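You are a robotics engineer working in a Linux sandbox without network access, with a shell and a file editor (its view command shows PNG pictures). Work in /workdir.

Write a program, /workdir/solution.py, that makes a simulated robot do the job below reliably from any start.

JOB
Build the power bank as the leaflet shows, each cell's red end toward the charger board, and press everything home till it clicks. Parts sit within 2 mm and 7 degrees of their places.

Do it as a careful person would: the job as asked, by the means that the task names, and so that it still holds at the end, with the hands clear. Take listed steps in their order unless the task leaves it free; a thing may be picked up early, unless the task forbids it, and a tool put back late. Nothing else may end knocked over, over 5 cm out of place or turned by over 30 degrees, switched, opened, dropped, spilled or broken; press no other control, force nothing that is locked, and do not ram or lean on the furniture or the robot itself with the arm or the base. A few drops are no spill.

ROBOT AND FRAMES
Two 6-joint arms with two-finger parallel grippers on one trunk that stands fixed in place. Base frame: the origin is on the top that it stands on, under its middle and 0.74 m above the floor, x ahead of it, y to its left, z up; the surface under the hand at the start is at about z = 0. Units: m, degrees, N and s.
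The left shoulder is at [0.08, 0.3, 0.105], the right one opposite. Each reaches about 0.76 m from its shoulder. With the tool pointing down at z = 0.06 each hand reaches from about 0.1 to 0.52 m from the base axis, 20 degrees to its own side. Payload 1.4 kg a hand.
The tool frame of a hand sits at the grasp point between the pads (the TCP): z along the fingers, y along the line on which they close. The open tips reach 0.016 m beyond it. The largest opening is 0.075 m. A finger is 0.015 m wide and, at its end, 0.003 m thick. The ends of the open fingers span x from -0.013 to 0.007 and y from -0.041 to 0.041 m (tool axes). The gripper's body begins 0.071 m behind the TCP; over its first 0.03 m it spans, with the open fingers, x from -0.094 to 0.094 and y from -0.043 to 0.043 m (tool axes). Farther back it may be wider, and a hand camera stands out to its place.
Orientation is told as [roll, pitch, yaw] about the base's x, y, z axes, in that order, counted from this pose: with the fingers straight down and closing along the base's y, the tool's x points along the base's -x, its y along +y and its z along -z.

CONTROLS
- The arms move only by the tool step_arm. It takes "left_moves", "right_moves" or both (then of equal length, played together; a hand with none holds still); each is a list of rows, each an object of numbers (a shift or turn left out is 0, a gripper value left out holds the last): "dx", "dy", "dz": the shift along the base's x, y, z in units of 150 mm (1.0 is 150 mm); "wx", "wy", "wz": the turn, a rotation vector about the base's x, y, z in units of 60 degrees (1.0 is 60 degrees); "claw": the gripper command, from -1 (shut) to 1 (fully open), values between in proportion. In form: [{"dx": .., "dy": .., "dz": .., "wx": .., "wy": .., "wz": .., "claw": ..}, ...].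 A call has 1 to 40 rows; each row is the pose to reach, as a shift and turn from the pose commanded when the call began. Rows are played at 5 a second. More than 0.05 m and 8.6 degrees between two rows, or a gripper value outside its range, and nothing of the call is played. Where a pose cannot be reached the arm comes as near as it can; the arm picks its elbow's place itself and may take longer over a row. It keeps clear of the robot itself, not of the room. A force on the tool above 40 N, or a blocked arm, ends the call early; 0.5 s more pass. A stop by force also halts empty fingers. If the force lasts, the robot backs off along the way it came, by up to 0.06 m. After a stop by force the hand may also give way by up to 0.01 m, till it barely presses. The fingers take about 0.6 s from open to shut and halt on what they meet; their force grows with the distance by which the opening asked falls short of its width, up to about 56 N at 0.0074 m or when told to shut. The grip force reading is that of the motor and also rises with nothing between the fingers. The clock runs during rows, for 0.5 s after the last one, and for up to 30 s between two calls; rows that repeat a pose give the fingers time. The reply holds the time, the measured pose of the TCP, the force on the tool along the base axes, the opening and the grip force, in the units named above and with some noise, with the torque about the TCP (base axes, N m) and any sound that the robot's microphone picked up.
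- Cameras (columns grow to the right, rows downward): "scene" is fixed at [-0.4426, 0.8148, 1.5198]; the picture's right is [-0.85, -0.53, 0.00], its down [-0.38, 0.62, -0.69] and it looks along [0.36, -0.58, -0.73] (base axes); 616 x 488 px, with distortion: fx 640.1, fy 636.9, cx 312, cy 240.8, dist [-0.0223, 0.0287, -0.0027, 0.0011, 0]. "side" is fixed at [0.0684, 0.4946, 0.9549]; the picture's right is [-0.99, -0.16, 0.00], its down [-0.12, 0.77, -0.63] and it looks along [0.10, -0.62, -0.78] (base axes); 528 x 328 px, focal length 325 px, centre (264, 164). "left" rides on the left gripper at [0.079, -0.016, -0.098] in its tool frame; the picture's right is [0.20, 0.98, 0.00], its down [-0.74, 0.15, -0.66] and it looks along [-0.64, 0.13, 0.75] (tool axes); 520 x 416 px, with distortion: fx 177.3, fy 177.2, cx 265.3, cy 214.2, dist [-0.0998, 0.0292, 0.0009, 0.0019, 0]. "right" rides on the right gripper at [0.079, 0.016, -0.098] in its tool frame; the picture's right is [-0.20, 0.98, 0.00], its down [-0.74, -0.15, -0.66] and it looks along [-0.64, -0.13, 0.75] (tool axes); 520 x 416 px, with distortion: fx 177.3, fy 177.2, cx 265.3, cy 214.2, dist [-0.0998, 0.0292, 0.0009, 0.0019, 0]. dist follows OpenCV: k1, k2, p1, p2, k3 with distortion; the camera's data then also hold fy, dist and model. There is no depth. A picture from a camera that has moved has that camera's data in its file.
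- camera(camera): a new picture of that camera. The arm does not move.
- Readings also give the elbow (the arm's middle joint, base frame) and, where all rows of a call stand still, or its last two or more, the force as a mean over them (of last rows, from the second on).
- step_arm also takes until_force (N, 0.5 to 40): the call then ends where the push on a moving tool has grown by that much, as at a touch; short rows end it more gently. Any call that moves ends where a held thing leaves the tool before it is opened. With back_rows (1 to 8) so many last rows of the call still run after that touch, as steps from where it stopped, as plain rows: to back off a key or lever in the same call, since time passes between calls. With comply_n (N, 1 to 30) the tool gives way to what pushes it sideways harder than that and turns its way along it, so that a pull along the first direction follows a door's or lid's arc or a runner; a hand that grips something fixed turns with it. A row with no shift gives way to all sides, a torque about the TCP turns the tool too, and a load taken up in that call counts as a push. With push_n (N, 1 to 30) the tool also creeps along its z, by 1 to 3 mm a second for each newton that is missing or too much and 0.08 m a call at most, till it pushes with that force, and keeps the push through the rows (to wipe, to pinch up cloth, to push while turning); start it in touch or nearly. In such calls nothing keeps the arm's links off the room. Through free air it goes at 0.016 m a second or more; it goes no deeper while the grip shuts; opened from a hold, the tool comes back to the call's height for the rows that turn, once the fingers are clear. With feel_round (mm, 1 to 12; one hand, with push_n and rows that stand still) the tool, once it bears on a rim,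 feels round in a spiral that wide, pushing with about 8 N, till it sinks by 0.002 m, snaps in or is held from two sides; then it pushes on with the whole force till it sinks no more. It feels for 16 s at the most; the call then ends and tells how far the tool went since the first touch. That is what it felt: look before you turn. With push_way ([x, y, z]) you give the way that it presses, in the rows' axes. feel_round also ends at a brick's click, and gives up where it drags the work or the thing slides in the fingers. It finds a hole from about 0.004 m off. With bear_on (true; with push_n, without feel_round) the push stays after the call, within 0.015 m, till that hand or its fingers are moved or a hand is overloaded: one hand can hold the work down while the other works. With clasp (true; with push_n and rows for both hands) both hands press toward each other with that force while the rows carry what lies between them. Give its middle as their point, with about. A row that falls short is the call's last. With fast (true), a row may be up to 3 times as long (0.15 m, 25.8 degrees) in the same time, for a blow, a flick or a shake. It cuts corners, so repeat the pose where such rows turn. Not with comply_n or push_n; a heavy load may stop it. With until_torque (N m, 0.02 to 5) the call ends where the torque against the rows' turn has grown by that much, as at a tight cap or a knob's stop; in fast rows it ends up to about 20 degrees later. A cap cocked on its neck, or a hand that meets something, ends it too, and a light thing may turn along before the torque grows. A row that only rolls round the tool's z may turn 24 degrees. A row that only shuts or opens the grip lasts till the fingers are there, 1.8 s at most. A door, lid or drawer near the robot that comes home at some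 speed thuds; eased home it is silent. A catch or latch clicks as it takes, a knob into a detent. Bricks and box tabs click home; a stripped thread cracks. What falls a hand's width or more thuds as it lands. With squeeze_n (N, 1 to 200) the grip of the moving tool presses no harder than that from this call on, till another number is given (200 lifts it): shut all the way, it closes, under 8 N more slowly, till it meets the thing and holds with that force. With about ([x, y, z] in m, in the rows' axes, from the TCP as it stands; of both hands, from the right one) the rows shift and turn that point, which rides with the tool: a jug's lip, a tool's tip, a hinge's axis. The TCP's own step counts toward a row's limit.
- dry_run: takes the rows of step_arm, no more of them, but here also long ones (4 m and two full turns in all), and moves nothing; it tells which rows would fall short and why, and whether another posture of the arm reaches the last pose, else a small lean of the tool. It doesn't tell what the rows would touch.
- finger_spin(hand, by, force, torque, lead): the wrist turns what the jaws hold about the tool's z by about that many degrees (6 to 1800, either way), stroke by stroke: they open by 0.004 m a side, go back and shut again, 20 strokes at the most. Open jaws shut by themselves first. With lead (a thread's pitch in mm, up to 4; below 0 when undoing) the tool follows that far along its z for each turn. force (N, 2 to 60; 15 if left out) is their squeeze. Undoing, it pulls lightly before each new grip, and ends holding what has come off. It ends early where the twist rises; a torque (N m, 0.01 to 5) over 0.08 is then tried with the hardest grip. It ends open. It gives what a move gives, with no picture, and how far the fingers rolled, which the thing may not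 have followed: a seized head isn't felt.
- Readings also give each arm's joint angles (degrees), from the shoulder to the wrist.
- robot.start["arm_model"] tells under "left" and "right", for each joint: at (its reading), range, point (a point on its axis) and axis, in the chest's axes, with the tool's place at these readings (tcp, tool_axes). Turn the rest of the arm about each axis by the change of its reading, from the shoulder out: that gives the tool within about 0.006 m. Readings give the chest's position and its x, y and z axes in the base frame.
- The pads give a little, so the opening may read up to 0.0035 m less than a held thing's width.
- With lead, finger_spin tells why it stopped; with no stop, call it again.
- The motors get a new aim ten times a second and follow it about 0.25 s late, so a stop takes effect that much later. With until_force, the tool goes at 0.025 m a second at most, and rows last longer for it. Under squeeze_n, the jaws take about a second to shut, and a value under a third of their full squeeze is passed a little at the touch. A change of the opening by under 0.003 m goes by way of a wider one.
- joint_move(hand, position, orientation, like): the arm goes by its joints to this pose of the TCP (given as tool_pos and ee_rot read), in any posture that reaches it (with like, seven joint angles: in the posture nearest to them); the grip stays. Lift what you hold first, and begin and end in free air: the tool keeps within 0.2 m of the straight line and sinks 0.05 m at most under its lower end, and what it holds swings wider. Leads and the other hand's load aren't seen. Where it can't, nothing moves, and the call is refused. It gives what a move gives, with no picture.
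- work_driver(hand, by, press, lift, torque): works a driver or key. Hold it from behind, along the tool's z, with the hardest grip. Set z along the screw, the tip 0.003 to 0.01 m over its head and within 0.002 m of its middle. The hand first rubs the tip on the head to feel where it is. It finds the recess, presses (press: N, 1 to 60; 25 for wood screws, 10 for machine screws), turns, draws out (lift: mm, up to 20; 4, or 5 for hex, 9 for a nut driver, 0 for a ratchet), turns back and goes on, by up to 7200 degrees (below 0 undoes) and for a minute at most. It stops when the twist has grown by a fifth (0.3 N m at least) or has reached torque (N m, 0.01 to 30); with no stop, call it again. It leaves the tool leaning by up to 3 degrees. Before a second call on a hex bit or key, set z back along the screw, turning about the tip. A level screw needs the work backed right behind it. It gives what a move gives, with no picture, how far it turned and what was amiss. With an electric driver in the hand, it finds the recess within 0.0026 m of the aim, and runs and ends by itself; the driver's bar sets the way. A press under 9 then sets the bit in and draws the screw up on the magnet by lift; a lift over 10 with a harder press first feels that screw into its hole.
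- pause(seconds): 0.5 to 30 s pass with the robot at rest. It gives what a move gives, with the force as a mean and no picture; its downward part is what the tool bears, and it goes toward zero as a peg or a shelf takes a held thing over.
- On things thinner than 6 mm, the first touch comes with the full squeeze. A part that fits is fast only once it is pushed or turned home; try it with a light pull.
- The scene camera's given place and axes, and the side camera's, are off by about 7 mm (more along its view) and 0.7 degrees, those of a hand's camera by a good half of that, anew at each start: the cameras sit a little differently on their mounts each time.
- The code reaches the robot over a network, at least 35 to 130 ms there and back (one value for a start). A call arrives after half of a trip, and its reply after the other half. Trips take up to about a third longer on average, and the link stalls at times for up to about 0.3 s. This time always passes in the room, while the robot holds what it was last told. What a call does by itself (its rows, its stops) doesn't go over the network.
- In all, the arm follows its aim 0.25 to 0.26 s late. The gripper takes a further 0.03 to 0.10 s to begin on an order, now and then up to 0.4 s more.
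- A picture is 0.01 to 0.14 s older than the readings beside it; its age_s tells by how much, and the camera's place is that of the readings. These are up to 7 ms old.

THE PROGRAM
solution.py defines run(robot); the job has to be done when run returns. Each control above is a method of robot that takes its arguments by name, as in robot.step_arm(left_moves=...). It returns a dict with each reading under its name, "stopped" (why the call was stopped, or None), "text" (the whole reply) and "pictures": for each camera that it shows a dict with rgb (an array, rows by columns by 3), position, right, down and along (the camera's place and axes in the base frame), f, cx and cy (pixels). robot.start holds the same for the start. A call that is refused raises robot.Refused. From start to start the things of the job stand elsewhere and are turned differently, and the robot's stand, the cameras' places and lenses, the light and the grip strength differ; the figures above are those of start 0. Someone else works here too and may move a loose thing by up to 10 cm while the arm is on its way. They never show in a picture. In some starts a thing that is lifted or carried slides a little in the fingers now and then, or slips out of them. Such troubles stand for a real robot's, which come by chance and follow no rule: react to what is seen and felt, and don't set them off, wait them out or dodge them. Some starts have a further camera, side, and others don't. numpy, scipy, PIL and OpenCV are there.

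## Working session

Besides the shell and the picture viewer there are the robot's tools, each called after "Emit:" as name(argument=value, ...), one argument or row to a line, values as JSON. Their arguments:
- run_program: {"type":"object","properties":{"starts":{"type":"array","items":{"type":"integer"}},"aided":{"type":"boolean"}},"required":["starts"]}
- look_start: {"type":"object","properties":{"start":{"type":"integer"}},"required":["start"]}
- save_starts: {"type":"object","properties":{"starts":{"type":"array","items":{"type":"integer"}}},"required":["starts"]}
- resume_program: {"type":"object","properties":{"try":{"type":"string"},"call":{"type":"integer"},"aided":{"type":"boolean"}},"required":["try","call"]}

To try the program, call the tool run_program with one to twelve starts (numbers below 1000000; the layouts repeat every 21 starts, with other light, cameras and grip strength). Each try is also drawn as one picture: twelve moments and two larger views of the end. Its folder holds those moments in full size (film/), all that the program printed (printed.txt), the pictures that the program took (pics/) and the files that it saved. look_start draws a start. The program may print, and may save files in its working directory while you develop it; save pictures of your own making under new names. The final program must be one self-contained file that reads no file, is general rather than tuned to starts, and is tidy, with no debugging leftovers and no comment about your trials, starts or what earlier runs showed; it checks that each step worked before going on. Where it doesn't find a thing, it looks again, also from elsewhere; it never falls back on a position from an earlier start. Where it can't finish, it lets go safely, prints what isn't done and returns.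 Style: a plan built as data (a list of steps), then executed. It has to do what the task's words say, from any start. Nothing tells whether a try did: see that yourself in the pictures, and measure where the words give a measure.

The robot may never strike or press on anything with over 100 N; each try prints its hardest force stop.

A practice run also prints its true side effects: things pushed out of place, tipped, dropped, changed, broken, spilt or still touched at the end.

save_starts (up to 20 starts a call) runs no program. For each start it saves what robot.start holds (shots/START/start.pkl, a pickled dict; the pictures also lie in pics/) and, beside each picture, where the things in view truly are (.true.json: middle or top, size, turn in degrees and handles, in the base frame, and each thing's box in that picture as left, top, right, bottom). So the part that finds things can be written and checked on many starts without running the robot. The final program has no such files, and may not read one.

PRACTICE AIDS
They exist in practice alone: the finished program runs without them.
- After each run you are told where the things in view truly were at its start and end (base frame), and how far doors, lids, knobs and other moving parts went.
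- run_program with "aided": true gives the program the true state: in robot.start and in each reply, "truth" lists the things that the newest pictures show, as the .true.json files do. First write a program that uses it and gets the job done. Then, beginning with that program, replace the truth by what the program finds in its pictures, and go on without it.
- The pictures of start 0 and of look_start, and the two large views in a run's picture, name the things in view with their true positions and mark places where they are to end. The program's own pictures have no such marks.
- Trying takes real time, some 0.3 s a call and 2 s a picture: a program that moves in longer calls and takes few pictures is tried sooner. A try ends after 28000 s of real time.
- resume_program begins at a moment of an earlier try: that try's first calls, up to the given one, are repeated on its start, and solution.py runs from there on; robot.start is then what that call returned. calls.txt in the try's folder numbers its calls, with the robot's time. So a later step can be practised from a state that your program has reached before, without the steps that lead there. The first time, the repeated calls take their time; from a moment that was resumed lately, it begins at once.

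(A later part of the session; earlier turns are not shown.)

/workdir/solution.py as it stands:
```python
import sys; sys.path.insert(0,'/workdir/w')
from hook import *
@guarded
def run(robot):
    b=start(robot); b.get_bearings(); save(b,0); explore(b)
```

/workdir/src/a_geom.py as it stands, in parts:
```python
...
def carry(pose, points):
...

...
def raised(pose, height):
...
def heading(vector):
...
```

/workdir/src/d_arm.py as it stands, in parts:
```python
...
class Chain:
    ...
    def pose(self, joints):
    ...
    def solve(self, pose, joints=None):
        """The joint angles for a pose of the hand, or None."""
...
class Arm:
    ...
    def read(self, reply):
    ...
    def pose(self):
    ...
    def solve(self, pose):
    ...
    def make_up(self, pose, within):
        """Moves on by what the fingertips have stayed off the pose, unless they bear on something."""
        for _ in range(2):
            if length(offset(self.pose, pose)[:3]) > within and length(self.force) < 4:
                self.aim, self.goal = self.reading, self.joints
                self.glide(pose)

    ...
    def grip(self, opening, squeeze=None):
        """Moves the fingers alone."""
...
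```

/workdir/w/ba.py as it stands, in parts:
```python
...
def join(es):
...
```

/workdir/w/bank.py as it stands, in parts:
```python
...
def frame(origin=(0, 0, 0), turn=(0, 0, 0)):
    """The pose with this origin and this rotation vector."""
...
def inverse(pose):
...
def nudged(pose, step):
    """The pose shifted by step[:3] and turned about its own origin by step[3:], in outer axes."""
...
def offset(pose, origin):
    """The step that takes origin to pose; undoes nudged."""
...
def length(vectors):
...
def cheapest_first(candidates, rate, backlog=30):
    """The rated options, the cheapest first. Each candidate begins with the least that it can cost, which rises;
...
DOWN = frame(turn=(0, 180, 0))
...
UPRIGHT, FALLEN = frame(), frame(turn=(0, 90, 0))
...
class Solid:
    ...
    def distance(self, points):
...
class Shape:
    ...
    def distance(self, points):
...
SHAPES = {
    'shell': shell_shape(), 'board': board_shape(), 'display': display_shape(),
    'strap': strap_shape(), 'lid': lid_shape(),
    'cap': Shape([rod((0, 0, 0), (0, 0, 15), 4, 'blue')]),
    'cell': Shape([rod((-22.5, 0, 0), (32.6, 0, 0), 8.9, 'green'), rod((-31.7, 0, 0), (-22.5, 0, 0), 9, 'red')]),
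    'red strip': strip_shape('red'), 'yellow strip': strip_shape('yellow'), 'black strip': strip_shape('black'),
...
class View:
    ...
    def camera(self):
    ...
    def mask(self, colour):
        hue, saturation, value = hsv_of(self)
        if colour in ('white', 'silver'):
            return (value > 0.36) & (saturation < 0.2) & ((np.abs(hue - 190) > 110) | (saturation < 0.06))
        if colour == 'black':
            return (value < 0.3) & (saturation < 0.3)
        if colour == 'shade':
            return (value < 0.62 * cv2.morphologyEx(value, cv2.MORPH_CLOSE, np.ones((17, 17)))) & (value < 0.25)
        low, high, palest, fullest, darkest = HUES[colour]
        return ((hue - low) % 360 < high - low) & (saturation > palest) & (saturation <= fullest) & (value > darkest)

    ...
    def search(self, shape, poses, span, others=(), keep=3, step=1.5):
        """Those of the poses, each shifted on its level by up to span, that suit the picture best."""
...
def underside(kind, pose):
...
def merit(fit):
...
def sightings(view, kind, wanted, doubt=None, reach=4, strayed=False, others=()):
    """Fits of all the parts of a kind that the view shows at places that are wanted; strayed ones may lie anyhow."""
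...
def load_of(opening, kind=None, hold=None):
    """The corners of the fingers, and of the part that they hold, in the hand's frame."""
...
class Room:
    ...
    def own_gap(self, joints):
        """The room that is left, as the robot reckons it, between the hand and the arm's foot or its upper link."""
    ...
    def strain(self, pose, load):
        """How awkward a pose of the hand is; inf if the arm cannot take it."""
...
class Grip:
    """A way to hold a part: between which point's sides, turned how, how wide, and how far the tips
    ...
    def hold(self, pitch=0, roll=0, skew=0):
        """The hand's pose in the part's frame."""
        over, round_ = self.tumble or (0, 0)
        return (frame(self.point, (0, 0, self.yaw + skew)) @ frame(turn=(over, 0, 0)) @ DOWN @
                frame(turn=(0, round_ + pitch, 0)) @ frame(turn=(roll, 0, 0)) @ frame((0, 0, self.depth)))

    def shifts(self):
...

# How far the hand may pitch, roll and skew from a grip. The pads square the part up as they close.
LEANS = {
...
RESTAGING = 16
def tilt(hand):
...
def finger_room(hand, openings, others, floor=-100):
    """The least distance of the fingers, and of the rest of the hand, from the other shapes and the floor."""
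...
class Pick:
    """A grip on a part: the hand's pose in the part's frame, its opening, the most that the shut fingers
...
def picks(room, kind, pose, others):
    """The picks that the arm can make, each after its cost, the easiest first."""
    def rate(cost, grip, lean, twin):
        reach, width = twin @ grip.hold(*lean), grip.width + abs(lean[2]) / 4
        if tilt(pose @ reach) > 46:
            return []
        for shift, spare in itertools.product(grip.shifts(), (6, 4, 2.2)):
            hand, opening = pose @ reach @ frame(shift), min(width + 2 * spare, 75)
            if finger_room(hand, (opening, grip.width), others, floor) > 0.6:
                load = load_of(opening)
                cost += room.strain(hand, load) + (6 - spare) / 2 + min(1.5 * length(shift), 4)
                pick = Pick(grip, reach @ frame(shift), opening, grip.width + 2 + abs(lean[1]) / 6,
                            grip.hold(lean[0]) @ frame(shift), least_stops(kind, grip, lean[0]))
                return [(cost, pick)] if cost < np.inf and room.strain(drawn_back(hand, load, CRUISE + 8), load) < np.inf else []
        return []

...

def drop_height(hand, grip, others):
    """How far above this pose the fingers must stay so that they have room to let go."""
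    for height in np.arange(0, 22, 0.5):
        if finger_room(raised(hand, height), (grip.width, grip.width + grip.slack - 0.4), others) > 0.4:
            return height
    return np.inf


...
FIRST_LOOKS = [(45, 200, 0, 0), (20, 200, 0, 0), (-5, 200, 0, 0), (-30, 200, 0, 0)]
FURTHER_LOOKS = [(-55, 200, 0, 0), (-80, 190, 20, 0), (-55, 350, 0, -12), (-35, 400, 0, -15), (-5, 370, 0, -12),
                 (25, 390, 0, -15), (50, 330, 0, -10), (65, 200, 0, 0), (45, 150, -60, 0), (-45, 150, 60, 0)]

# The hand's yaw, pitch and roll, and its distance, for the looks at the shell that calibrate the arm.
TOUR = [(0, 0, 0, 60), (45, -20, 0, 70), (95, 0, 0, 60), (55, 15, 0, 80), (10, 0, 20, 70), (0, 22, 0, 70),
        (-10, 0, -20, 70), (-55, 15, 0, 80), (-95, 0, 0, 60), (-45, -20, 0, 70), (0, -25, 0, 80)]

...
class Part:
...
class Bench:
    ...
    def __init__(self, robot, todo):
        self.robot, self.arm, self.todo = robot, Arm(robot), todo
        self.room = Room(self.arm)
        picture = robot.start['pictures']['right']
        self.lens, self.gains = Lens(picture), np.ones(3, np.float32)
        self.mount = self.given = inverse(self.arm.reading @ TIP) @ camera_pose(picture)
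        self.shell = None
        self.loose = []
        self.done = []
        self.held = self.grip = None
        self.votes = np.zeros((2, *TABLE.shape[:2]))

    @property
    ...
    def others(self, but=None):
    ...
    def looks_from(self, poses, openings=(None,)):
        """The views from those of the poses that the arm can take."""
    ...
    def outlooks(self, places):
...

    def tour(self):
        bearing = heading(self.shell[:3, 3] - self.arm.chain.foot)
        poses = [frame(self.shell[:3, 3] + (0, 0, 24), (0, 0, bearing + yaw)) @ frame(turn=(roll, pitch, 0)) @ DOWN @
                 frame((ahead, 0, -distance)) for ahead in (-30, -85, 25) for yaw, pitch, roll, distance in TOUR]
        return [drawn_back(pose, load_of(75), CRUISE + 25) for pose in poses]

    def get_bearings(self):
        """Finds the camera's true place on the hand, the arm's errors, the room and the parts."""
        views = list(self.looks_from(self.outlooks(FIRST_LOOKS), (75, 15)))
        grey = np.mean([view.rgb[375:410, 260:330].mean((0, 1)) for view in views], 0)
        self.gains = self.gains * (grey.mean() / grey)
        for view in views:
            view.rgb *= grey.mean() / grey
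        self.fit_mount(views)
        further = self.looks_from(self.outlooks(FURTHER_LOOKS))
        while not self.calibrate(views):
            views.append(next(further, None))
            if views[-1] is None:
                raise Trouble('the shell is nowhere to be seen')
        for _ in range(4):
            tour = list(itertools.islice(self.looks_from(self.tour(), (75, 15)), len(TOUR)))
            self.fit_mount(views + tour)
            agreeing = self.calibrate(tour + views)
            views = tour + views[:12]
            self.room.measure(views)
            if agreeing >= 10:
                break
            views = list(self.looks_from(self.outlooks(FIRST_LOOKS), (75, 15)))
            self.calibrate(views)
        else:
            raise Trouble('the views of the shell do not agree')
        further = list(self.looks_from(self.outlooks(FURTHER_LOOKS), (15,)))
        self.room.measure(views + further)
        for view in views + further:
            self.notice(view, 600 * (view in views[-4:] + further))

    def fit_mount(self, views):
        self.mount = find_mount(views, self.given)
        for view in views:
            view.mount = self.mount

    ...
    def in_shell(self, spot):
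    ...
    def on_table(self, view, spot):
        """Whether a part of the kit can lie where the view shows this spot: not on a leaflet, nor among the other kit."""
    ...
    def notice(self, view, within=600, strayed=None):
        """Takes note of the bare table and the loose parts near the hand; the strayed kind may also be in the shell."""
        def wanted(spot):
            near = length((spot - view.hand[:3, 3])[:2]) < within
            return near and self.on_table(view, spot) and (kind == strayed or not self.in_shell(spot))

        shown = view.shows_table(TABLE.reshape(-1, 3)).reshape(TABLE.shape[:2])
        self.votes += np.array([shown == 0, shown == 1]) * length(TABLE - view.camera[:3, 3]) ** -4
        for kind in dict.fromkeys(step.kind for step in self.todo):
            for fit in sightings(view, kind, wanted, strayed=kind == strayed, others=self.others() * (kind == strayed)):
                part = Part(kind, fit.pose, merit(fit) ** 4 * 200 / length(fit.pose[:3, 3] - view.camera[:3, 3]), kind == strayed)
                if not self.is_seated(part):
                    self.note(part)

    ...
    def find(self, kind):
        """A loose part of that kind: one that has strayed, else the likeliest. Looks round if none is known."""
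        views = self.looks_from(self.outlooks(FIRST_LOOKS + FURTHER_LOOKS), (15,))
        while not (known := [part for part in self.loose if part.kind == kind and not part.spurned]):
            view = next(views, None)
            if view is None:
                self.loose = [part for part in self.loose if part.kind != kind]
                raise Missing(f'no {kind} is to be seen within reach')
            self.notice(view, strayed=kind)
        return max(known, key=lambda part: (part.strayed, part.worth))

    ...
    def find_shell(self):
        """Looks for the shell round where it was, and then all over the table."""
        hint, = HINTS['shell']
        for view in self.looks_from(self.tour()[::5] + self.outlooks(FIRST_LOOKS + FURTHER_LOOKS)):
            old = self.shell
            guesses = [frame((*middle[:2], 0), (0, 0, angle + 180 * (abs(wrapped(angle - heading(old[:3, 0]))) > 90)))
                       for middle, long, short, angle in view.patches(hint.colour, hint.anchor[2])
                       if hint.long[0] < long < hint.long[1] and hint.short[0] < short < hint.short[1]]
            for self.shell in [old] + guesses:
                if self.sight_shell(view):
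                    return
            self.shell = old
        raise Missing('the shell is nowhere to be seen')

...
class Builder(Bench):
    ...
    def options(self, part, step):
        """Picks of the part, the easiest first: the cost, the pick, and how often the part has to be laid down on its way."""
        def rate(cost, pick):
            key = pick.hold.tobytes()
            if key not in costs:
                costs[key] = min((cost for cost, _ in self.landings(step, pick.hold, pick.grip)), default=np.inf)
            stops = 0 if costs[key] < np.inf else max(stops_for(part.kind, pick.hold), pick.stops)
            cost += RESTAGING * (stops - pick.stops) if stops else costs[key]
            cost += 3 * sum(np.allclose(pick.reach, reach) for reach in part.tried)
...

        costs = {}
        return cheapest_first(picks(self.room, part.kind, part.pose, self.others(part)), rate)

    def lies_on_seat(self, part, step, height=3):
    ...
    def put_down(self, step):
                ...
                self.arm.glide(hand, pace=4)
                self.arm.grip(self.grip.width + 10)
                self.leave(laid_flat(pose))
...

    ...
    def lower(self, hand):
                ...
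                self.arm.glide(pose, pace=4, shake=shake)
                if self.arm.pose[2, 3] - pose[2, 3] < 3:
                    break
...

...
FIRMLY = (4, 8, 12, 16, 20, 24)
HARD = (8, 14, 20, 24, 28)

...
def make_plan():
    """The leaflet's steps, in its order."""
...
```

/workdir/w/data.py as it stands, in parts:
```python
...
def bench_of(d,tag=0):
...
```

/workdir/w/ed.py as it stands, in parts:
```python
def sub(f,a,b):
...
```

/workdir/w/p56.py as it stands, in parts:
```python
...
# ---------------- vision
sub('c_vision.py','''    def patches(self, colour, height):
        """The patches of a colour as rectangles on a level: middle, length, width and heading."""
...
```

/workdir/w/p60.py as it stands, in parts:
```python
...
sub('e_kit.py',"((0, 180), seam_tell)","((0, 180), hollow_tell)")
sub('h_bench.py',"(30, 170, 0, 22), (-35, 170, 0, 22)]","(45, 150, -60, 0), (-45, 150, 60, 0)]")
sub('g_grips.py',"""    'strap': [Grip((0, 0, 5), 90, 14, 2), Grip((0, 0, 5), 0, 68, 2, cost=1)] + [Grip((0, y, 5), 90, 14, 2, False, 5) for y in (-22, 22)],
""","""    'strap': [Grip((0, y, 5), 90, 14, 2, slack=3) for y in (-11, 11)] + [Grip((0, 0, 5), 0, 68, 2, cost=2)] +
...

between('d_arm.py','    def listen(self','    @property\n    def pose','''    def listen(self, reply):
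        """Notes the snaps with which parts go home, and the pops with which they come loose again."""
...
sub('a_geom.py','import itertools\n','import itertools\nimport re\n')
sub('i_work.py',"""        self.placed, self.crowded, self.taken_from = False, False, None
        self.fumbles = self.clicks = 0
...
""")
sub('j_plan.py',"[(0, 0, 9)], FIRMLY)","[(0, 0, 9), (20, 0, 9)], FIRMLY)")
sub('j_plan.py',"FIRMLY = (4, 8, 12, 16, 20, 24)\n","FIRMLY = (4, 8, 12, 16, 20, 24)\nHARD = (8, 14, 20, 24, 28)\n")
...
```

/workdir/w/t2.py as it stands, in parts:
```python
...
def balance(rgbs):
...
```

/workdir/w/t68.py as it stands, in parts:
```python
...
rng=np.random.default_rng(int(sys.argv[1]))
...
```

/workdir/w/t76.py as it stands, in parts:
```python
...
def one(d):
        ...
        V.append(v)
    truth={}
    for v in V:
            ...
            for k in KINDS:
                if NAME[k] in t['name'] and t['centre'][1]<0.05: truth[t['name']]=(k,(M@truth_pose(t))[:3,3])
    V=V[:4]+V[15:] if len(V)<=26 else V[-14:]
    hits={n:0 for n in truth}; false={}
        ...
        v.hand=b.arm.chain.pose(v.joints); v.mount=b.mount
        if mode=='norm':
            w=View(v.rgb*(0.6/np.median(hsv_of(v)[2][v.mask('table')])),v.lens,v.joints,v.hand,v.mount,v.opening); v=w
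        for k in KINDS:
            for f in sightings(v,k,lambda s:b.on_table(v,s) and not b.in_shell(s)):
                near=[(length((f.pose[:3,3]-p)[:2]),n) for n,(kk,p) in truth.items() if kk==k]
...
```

```bash
cd /workdir/w; rm -rf src_047; cp -r ../src src_047; cat > p61.py <<'E'
from ed import *
sub('c_vision.py',"(value > 0.36) & (saturation < 0.2)","(value > 0.43) & (saturation < 0.2)")
sub('h_bench.py',"""        grey = np.mean([view.rgb[375:410, 260:330].mean((0, 1)) for view in views], 0)
        self.gains = self.gains * (grey.mean() / grey)
        for view in views:
            view.rgb *= grey.mean() / grey
        self.fit_mount(views)
""","""        self.balance(views)
        self.fit_mount(views)
""")
sub('h_bench.py',"""    def fit_mount(self, views):
""","""    def balance(self, views):
        \"\"\"Sets the gains that make the gripper's body grey and the table middling bright, in these views too.\"\"\"
        pictures = np.array([view.rgb for view in views])
        grey = pictures[:, 375:410, 260:330].mean((0, 1, 2))
        self.gains = (grey[1] / grey * 160 / np.percentile(pictures[..., 1], 60)).astype(np.float32)
        for view in views:
            view.rgb *= self.gains

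    def fit_mount(self, views):
""")
# searches from elsewhere
sub('h_bench.py',"""FURTHER_LOOKS = [""","""SEARCH_TURNS = [(0, 0), (12, -35), (-12, 35)]
FURTHER_LOOKS = [""")
s=open('/workdir/src/h_bench.py').read()
s=s.replace("SEARCH_TURNS = [(0, 0), (12, -35), (-12, 35)]\n","")
s=s.replace("""(45, 150, -60, 0), (-45, 150, 60, 0)]
""","""(45, 150, -60, 0), (-45, 150, 60, 0)]

# What one search after another adds to these places, so that each sees the table from elsewhere.
SEARCHES = [(0, 0, 0, 0), (10, 30, -35, 0), (-10, 30, 35, 0)]
""")
open('/workdir/src/h_bench.py','w').write(s)
sub('h_bench.py',"""        views = self.looks_from(self.outlooks(FIRST_LOOKS + FURTHER_LOOKS), (15,))
        while not (known""","""        views = self.search()
        while not (known""")
sub('h_bench.py',"""    def tour(self):
""","""    def search(self):
        \"\"\"Views of all the table.\"\"\"
        yield from self.looks_from(self.outlooks(np.add(FIRST_LOOKS + FURTHER_LOOKS, SEARCHES[self.searches % 3])), (15,))
        self.searches += 1

    def tour(self):
""")
sub('h_bench.py',"""        self.held = self.grip = None
""","""        self.held = self.grip = None
        self.searches = 0
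""")
sub('h_bench.py',"""        for view in self.looks_from(self.tour()[::5] + self.outlooks(FIRST_LOOKS + FURTHER_LOOKS)):
""","""        for view in itertools.chain(self.looks_from(self.tour()[::5]), self.search()):
""")
sub('h_bench.py',"""SEARCHES[self.searches % 3])), (15,))""","""SEARCHES[self.searches % 3])), openings)""")
sub('h_bench.py',"""    def search(self):
""","""    def search(self, openings=(None,)):
""")
sub('h_bench.py',"views = self.search()\n","views = self.search((15,))\n")
sub('h_bench.py',"""            return near and self.on_table(view, spot) and (kind == strayed or not self.in_shell(spot))
""","""            return near and self.on_table(view, spot) and (anyhow or not self.in_shell(spot))
""")
sub('h_bench.py',"""        for kind in dict.fromkeys(step.kind for step in self.todo):
            for fit in sightings(view, kind, wanted, strayed=kind == strayed, others=self.others() * (kind == strayed)):
                part = Part(kind, fit.pose, merit(fit) ** 4 * 200 / length(fit.pose[:3, 3] - view.camera[:3, 3]), kind == strayed)
""","""        for kind, anyhow in [(strayed, True)] * bool(strayed) + list(dict.fromkeys((step.kind, False) for step in self.todo)):
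            for fit in sightings(view, kind, wanted, strayed=anyhow, others=self.others() * anyhow):
                part = Part(kind, fit.pose, merit(fit) ** 4 * 200 / length(fit.pose[:3, 3] - view.camera[:3, 3]), anyhow)
""")
# grips
sub('g_grips.py',"""        return (frame(self.point, (0, 0, self.yaw + skew)) @ frame(turn=(over, 0, 0)) @ DOWN @
                frame(turn=(0, round_ + pitch, 0)) @ frame(turn=(roll, 0, 0)) @ frame((0, 0, self.depth)))
""","""        turns = (over, 0, 0), (0, 180 + round_, 0), (0, 0, -skew), (0, pitch, 0), (roll, 0, 0)
        return functools.reduce(np.matmul, [frame(self.point, (0, 0, self.yaw)), *(frame(turn=turn) for turn in turns),
                                            frame((0, 0, self.depth))])
""")
sub('i_work.py',"if self.arm.pose[2, 3] - pose[2, 3] < 3:","if self.arm.pose[2, 3] - pose[2, 3] < 2.3:")
sub('j_plan.py',"HARD = (8, 14, 20, 24, 28)","HARD = (8, 14, 20, 24, 28, 32)")
sub('d_arm.py','''        """Moves on by what the fingertips have stayed off the pose, unless they bear on something."""
        for _ in range(2):
            if length(offset(self.pose, pose)[:3]) > within and length(self.force) < 4:
                self.aim, self.goal = self.reading, self.joints
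''','''        """Goes to the pose anew if the fingertips have stayed off it and bear on nothing; a share of that is the aim's fault."""
        for shares in ((0.5, 0.5, 0.9, 0.5, 0.5, 0.5), 0.55):
            if length(offset(self.pose, pose)[:3]) > within and length(self.force) < 4:
                self.aim, self.goal = nudged(self.aim, offset(self.reading, self.aim) * shares), self.joints
''')
E
python p61.py; sh mk.sh
sed -i "s/if mode=='norm':/if mode=='start':\n            v=View(v.rgb*g,v.lens,v.joints,v.hand,v.mount,v.opening)\n        if mode=='norm':/; s/    truth={}$/    truth={}; g=np.float32(160\/np.percentile([v.rgb[...,1] for v in V[:4]],60))/" t76.py
sed -i "s/for f in sightings(v,k,lambda s:b.on_table(v,s) and not b.in_shell(s)):/for f in (sightings(v,k,lambda s:b.on_table(v,s) and not b.in_shell(s)) if k!='shell' else [f for f in sightings(v,k,lambda s:s[0]<450 and s[1]<0,ROUGH,6) if f.support>.75 and f.seen>.5]):/; s/if NAME\[k\] in t\['name'\]/if (NAME[k] if k!='shell' else 'bank shell') in t['name']/; s/V=V\[:4\]+V\[15:\] if/V=V if 'shell' in KINDS else V[:4]+V[15:] if/" t76.py
export OMP_NUM_THREADS=1 OPENBLAS_NUM_THREADS=1; python t76.py s start board; python t76.py s start shell; sed -i 's/value > 0.43/value > 0.36/' bank.py; python t76.py s start shell; python t76.py s raw shell; sh mk.sh
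```

```text
board         n  36 mean 5.11  0:0 1:0 2:3 false 0  zero: []
shell         n  36 mean 15.44  0:0 1:0 2:0 false 0  zero: []
shell         n  36 mean 15.44  0:0 1:0 2:0 false 0  zero: []
shell         n  36 mean 15.50  0:0 1:0 2:0 false 0  zero: []
```

```bash
cd /workdir/w; cat > p62.py <<'E'
from ed import *
sub('h_bench.py',"[(strayed, True)] * bool(strayed) + list(dict.fromkeys((step.kind, False) for step in self.todo))","[*dict.fromkeys((step.kind, False) for step in self.todo)] + [(strayed, True)] * bool(strayed)")
E
python p62.py; sh mk.sh; cat t68.py | head -50
cat > t80.py <<'E'
"""pick feasibility for small parts lying in the shell"""
from real import *
import multiprocessing as mp
cv2.setNumThreads(1)
def cases(kind,rng,b):
    S=SHAPES[kind]
    while True:
        lie=[FALLEN] if kind=='cap' else [UPRIGHT,FALLEN,frame(turn=(90,0,0)),frame(turn=(180,0,0))]
        P=frame((rng.uniform(-55,80),rng.uniform(-30,30),0),(0,0,rng.uniform(0,360)))@lie[rng.integers(len(lie))]@frame(-S.middle)
        P=raised(P,3.95-underside(kind,P))
        pts=carry(P,np.vstack([(a+c)/2 for a in S.corners[::1+(kind=='cap')] for c in S.corners[::1+2*(kind=='cap')]]))
        if SHAPES['shell'].distance(pts).min()>0: return P
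def one(a):
    kind,d,seed=a; b=B[d]; rng=np.random.default_rng(seed); P=cases(kind,rng,b)
    b.done=make_plan()[:1+(kind=='display')]; step=make_plan()[1+(kind=='display')]
    part=Part(kind,raised(b.shell,0)@P,9,True); t=time.time()
    o=next((x for x in itertools.islice(b.options(part,step),100) if b.can_reach(part.pose@x[1].reach)),None)
    m=carry(P,SHAPES[kind].middle)
    return '%s y%.0f x%.0f ax%.0f up%.0f %s %.1fs'%(d[-3:],m[1],m[0],(heading(P[:3,2] if abs(P[2,2])<.5 else P[:3,0])+90)%180-90,P[2,2],o and 'w%d %s st%d c%.0f'%(o[1].grip.width,o[1].grip.tumble,o[2],o[0]),time.time()-t)
def load_b(d):
    b,n=bench_of('/workdir/runs/'+d)
    def can_reach(*poses,opening=None):
        return all((j:=b.arm.chain.solve(p)) is not None and b.room.own_gap(j)>4 for p in poses)
    b.can_reach=can_reach; b.todo=make_plan(); return b
D=['047_start110','047_start109','047_start115','047_start117','047_start124']; B={d:load_b(d) for d in D}
if __name__=='__main__':
    kind=sys.argv[1]
    with mp.Pool(2) as p: R=p.map(one,[(kind,D[k%5],k) for k in range(int(sys.argv[2]))],1)
    print('none',sum('None' in r for r in R),'of',len(R),'time',max(float(r.split()[-1][:-1]) for r in R)); print('\n'.join(r for r in R if 'None' in r or len(sys.argv)>3))
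E
export OMP_NUM_THREADS=1 OPENBLAS_NUM_THREADS=1; time python t80.py cap 60;  time python t80.py display 30
```

```text
from data import *
import time,hook,sys
rng=np.random.default_rng(int(sys.argv[1]))
class R:
    def dry_run(s,**k): return {'text':''}
cases=[('yellow strip',FALLEN,4),('cap',FALLEN,1),('display',FALLEN,2),('display',frame(turn=(90,0,0)),2),('display',frame(turn=(180,0,0)),2)]
for d in sys.argv[2:]:
  for kind,lie,k in cases:
    b,n=bench_of('/workdir/runs/039_start'+d,0); b.robot=b.arm.robot=R(); plan=make_plan(); b.done=plan[:k]; b.todo=plan[k:]; step=plan[k]
    b.loose=[p for p in b.loose if p.kind not in [s.kind for s in plan[:k+1]]]
    if not b.is_handy(b.shell,2.6): continue
    rest=raised(lie,.7-underside(kind,lie)); poses=list(itertools.islice(b.bare_poses(kind,rest),0,20000,37))
    pose=poses[rng.integers(len(poses))]; out=[]; t=time.time()
    for it in range(6):
        part=Part(kind,pose,9,True); o=next(b.options(part,step),None)
        if o is None: out.append('NO PICK'); break
        c,pick,stops=o; out.append('(%.0f,%.0f) w%.0f a%.0f s%d'%(*pose[:2,3],pick.grip.width,tilt(pose@pick.reach),stops))
        if not stops: break
        b.held=Part(kind,inverse(pick.hold)); b.grip=pick.grip
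        p=b.resting_place(step,b.held,pick.hold,pick.grip); b.held=None
        if p is None: out.append('NO ROOM'); break
        out.append('b%.0f l%.0f f%.1f'%(tilt(p@pick.hold),length(offset(p,laid_flat(p))[3:]),finger_room(p@pick.hold,(pick.grip.width,),[],.7))); pose=laid_flat(p); pose=raised(pose,.7-underside(kind,pose))
    print(d,kind[:7],'%.0fs'%(time.time()-t),' | '.join(out),flush=True)
none 54 of 60 time 12.0
110 y19 x71 ax1 up0 None 8.0s
109 y-22 x6 ax-35 up0 None 8.2s
117 y-24 x24 ax-24 up0 None 7.9s
124 y1 x72 ax-9 up0 None 7.4s
110 y18 x54 ax6 up0 None 8.5s
109 y-19 x-38 ax-1 up0 None 10.9s
115 y24 x29 ax-81 up0 None 8.1s
117 y29 x-11 ax-65 up0 None 8.8s
124 y25 x61 ax10 up0 None 8.3s
110 y1 x-35 ax49 up0 None 10.9s
109 y-0 x-38 ax37 up0 None 11.5s
117 y21 x62 ax-68 up0 None 8.0s
124 y-8 x57 ax73 up0 None 7.3s
110 y26 x20 ax7 up0 None 8.0s
109 y21 x63 ax16 up0 None 8.8s
115 y-20 x59 ax21 up0 None 8.6s
117 y13 x-1 ax-79 up0 None 9.8s
124 y7 x0 ax77 up0 None 9.0s
110 y29 x-42 ax70 up0 None 11.4s
109 y6 x50 ax76 up0 None 7.9s
115 y-2 x33 ax-4 up0 None 8.8s
124 y13 x-48 ax84 up0 None 11.0s
110 y-30 x-33 ax78 up0 None 9.8s
109 y19 x41 ax17 up0 None 8.1s
115 y15 x-7 ax-83 up0 None 9.4s
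117 y23 x60 ax-84 up0 None 8.6s
124 y0 x-48 ax7 up0 None 11.1s
110 y-23 x-11 ax-36 up0 None 8.5s
109 y-19 x-48 ax-8 up0 None 11.2s
115 y-21 x-46 ax-62 up0 None 11.5s
117 y18 x49 ax7 up0 None 8.6s
124 y-1 x33 ax-76 up0 None 7.7s
110 y-2 x-9 ax-23 up0 None 8.8s
109 y23 x17 ax89 up0 None 8.5s
115 y21 x-40 ax72 up0 None 12.0s
117 y-15 x11 ax79 up0 None 8.7s
124 y-16 x-26 ax81 up0 None 9.3s
110 y-23 x44 ax39 up0 None 8.4s
109 y21 x57 ax-54 up0 None 7.6s
115 y-24 x39 ax-9 up0 None 8.2s
117 y2 x58 ax-5 up0 None 8.4s
124 y-25 x59 ax17 up0 None 7.6s
109 y23 x46 ax-0 up0 None 8.3s
115 y21 x-28 ax5 up0 None 10.0s
124 y24 x-40 ax45 up0 None 11.1s
110 y20 x51 ax17 up0 None 8.2s
109 y-1 x-32 ax-52 up0 None 11.2s
115 y4 x28 ax7 up0 None 8.8s
117 y8 x26 ax66 up0 None 8.3s
124 y1 x-25 ax29 up0 None 8.9s
110 y22 x57 ax79 up0 None 7.9s
115 y14 x3 ax-75 up0 None 8.9s
117 y23 x-13 ax88 up0 None 8.8s
124 y0 x-40 ax-71 up0 None 10.9s
none 11 of 30 time 21.7
109 y-3 x-14 ax48 up0 None 5.6s
117 y-16 x-43 ax-72 up-1 None 4.6s
124 y25 x42 ax-50 up-1 None 3.0s
110 y26 x57 ax52 up-1 None 2.9s
115 y24 x-39 ax-51 up-1 None 4.3s
110 y19 x39 ax-56 up1 None 20.7s
109 y-29 x29 ax-45 up0 None 4.4s
117 y-1 x23 ax44 up-1 None 3.2s
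115 y25 x-5 ax-40 up1 None 21.7s
115 y17 x71 ax4 up0 None 4.2s
117 y23 x60 ax-84 up-1 None 3.1s
real	4m38.427s
user	8m59.163s
sys	0m4.618s

real	1m21.476s
user	2m38.456s
sys	0m2.650s
```

```bash
cd /workdir/w; cat > p63.py <<'E'
from ed import *
sub('g_grips.py','''def drop_height(''','''def lane_picks(room, kind, pose, shell, others):
    """The same for a small part that has fallen between the ribs: the pads close along the lane, and square it up."""
    shape, lane, options = SHAPES[kind], heading(shell[:3, 0]), []
    middle, corners = carry(pose, shape.middle), carry(pose, shape.corners)
    twist = (lane - heading(pose[:3, 2 * int(abs(pose[2, 2]) < 0.5)]) + 45) % 90 - 45
    squared = frame(middle, (0, 0, twist)) @ frame(-middle) @ pose
    grip, opening = Grip(shape.middle, 0, np.ptp(shape.corners, axis=0).min(), 0, False), np.ptp(corners @ shell[:3, 0]) + 8
    rises = np.arange(0, corners[:, 2].max() - middle[2] - 2.5, 1.3)
    for yaw, pitch, aside, rise in itertools.product((90, 270), (0, 12, 24, 33), range(-6, 7), rises):
        hand = frame(middle, (0, 0, lane + yaw)) @ DOWN @ frame(turn=(0, -pitch, 0)) @ frame((aside, 0, -rise))
        if (gap := finger_room(hand, (opening, grip.width), others)) > -0.3:
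            cost = 4 * RESTAGING + room.strain(hand, load_of(opening)) + rise + abs(aside) / 3 + pitch / 20 - 3 * min(gap, 1.5)
            options.append((cost, Pick(grip, inverse(pose) @ hand, opening, opening - 3, inverse(squared) @ hand, 1)))
    yield from sorted((option for option in options if option[0] < np.inf), key=first)


def drop_height(''')
sub('g_grips.py',"grip.hold(lean[0]) @ frame(shift), least_stops","grip.hold(lean[0], lean[1] * (kind == 'strap')) @ frame(shift), least_stops")
sub('g_grips.py',"The pads square the part up as they close.","As they close, the pads square any part up but the thin strap.")
sub('i_work.py',"""        costs = {}
        return cheapest_first(picks(self.room, part.kind, part.pose, self.others(part)), rate)
""","""        costs, ways = {}, picks(self.room, part.kind, part.pose, self.others(part))
        if part.kind in ('cap', 'display') and self.in_shell(part.middle):
            ways = itertools.chain(ways, lane_picks(self.room, part.kind, part.pose, self.shell, self.others(part)))
        return cheapest_first(ways, rate)
""")
sub('i_work.py',"self.arm.grip(self.grip.width + 10)","self.arm.grip(max(self.grip.width, self.arm.opening) + 10)")
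E
python p63.py; sh mk.sh; cat > t81.py <<'E'
from t80 import *
import bank
bank.picks=lambda *a:iter(())
def one(a):
    kind,d,seed=a; b=B[d]; rng=np.random.default_rng(seed); P=cases(kind,rng,b)
    b.done=make_plan()[:1+(kind=='display')]; step=make_plan()[1+(kind=='display')]
    part=Part(kind,raised(b.shell,0)@P,9,True); t=time.time()
    o=next((x for x in itertools.islice(b.options(part,step),100) if b.can_reach(part.pose@x[1].reach)),None)
    m=carry(P,SHAPES[kind].middle)
    if o: h=part.pose@o[1].reach; q=carry(inverse(h),part.middle); s='tilt %.0f (%.0f) at %s gap %.1f st%d'%(tilt(h),h[2,0]*57,q.round(1),finger_room(h,(o[1].opening,8),b.others(part)),o[2])
    return '%s y%.0f x%.0f ax%.0f up%.0f %s %.1fs'%(d[-3:],m[1],m[0],(heading(P[:3,2] if abs(P[2,2])<.5 else P[:3,0])+90)%180-90,P[2,2],o and s,time.time()-t)
if __name__=='__main__':
    kind=sys.argv[1]
    with mp.Pool(2) as p: R=p.map(one,[(kind,D[k%5],k) for k in range(int(sys.argv[2]))],1)
    print('none',sum('None' in r for r in R),'of',len(R),'time',max(float(r.split()[-1][:-1]) for r in R)); print('\n'.join(r for r in R if 'None' in r or len(sys.argv)>3))
E
export OMP_NUM_THREADS=1 OPENBLAS_NUM_THREADS=1; python t81.py cap 40 v;  python t81.py display 30
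```

```text
none 9 of 40 time 1.0
110 y19 x71 ax1 up0 None 0.5s
109 y-22 x6 ax-35 up0 tilt 0 (-0) at [-2.  0.  0.] gap 1.0 st2 0.6s
115 y6 x-43 ax82 up0 tilt 33 (-31) at [2.  0.  1.3] gap 0.0 st1 0.9s
117 y-24 x24 ax-24 up0 tilt 0 (-0) at [1.  0.  1.3] gap 1.3 st2 0.5s
124 y1 x72 ax-9 up0 None 0.4s
110 y18 x54 ax6 up0 tilt 33 (-31) at [5. 0. 0.] gap 1.2 st2 0.6s
109 y-19 x-38 ax-1 up0 tilt 0 (-0) at [-5.  0.  0.] gap 1.1 st2 0.8s
115 y24 x29 ax-81 up0 tilt 33 (-31) at [ 0.  -0.   1.3] gap -0.2 st1 0.5s
117 y29 x-11 ax-65 up0 tilt 0 (-0) at [5. 0. 0.] gap -0.3 st2 0.5s
124 y25 x61 ax10 up0 None 0.5s
110 y1 x-35 ax49 up0 tilt 12 (-12) at [0.  0.  1.3] gap 1.4 st2 1.0s
109 y-0 x-38 ax37 up0 tilt 12 (-12) at [0.  0.  1.3] gap 1.7 st2 1.0s
115 y-9 x-31 ax83 up0 tilt 0 (-0) at [4. 0. 0.] gap -0.1 st2 0.7s
117 y21 x62 ax-68 up0 tilt 33 (-31) at [2.  0.  1.3] gap 0.9 st1 0.6s
124 y-8 x57 ax73 up0 tilt 0 (-0) at [6. 0. 0.] gap 0.6 st2 0.5s
110 y26 x20 ax7 up0 None 0.5s
109 y21 x63 ax16 up0 tilt 24 (-23) at [0.  0.  1.3] gap 0.5 st2 0.6s
115 y-20 x59 ax21 up0 tilt 0 (-0) at [-3.   0.   1.3] gap 1.3 st2 0.5s
117 y13 x-1 ax-79 up0 None 0.5s
124 y7 x0 ax77 up0 tilt 0 (-0) at [-6.  0.  0.] gap -0.3 st2 0.5s
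110 y29 x-42 ax70 up0 None 0.7s
109 y6 x50 ax76 up0 tilt 33 (-31) at [1.  0.  1.3] gap -0.1 st1 0.6s
115 y-2 x33 ax-4 up0 tilt 12 (-12) at [ 2.  0. -0.] gap 1.3 st2 0.7s
117 y7 x-21 ax-85 up0 tilt 0 (-0) at [5. 0. 0.] gap -0.3 st2 0.7s
124 y13 x-48 ax84 up0 None 0.7s
110 y-30 x-33 ax78 up0 tilt 0 (-0) at [ 6. -0.  0.] gap 1.0 st2 0.7s
109 y19 x41 ax17 up0 tilt 33 (-31) at [5.  0.  1.3] gap 1.6 st2 0.6s
115 y15 x-7 ax-83 up0 tilt 24 (-23) at [ 6.  0. -0.] gap 0.7 st2 0.5s
117 y23 x60 ax-84 up0 tilt 33 (-31) at [ 1.  -0.   1.3] gap 0.4 st1 0.6s
124 y0 x-48 ax7 up0 None 0.7s
110 y-23 x-11 ax-36 up0 tilt 0 (-0) at [0.  0.  1.3] gap 1.3 st2 0.6s
109 y-19 x-48 ax-8 up0 None 0.7s
115 y-21 x-46 ax-62 up0 tilt 0 (-0) at [-1. -0.  0.] gap -0.0 st2 0.8s
117 y18 x49 ax7 up0 tilt 33 (-31) at [5. 0. 0.] gap 1.4 st2 0.6s
124 y-1 x33 ax-76 up0 tilt 0 (-0) at [-0.   0.   1.3] gap 1.3 st2 0.7s
110 y-2 x-9 ax-23 up0 tilt 12 (-12) at [ 2.  0. -0.] gap 1.3 st2 0.7s
109 y23 x17 ax89 up0 tilt 24 (-23) at [-1.   0.   1.3] gap 0.2 st2 0.5s
115 y21 x-40 ax72 up0 tilt 33 (-31) at [3.  0.  1.3] gap 1.2 st1 0.8s
117 y-15 x11 ax79 up0 tilt 33 (-31) at [1.  0.  1.3] gap -0.1 st1 0.5s
124 y-16 x-26 ax81 up0 tilt 0 (-0) at [-6.   0.   1.3] gap 0.7 st2 0.7s
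none 3 of 30 time 2.8
124 y-8 x78 ax79 up0 None 1.0s
110 y-27 x-49 ax-0 up1 None 1.5s
115 y17 x71 ax4 up0 None 0.8s
```

```bash
cd /workdir; head -c 1200 runs/047_start110/calls.txt; ls runs/047_start110/pics | head -5; ls runs/047_start110/pics | wc -l; du -sh runs; df -h . | tail -1
```

```text
1 0.1 s dry_run
2 3.9 s step_arm
3 4.0 s camera
4 4.0 s dry_run
5 5.6 s step_arm
6 5.7 s camera
7 5.8 s dry_run
8 7.4 s step_arm
9 7.4 s camera
10 7.5 s dry_run
11 9.2 s step_arm
12 9.3 s camera
13 10.1 s dry_run
14 11.9 s step_arm
15 11.9 s camera
16 12.1 s dry_run
17 14.2 s step_arm
18 14.3 s camera
19 14.4 s dry_run
20 17.0 s step_arm
21 17.1 s camera
22 17.2 s dry_run
23 19.4 s step_arm
24 19.4 s camera
25 19.6 s dry_run
26 22.1 s step_arm
27 22.2 s camera
28 22.3 s dry_run
29 24.5 s step_arm
30 24.6 s camera
31 24.6 s dry_run
32 27.2 s step_arm
33 27.3 s camera
34 27.4 s dry_run
35 29.6 s step_arm
36 29.7 s camera
37 29.8 s dry_run
38 32.4 s step_arm
39 32.4 s camera
40 32.5 s dry_run
41 34.7 s step_arm
42 34.8 s camera
43 34.9 s dry_run
44 37.1 s step_arm
45 37.1 s camera
46 40.8 s dry_run
47 43.4 s step_arm
48 43.4 s camera
49 43.5 s dry_run
50 45.1 s step_arm
51 45.1 s camera
52 45.3 s dry_run
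53 47.2 s step_arm
54 47.3 s camera
55 47.4 s dry_run
56 49.0 s step_arm
57 49.0 s camera
58 49.1 s dry_run
59 51.1 s step_arm
60 51.2 s camera
61 51.3 s dry_run
62 53.3 s step_arm
63 53.4 s camera
64 53.5 s dry_run
65 55.2 s step_arm
66 55.3 s camera
67 55.4 s dry_run
68 57.2 s step_000_left.json
000_left.png
000_right.json
000_right.png
000_scene.json
234
15G	runs
/dev/vda        252G   19G   63G  23% /
```

```bash
cd /workdir; cat src/*.py > solution.py; python -c "import ast;ast.parse(open('solution.py').read())"; python -m pyflakes solution.py 2>&1 | head
```

```text
python3.13: No module named pyflakes
```

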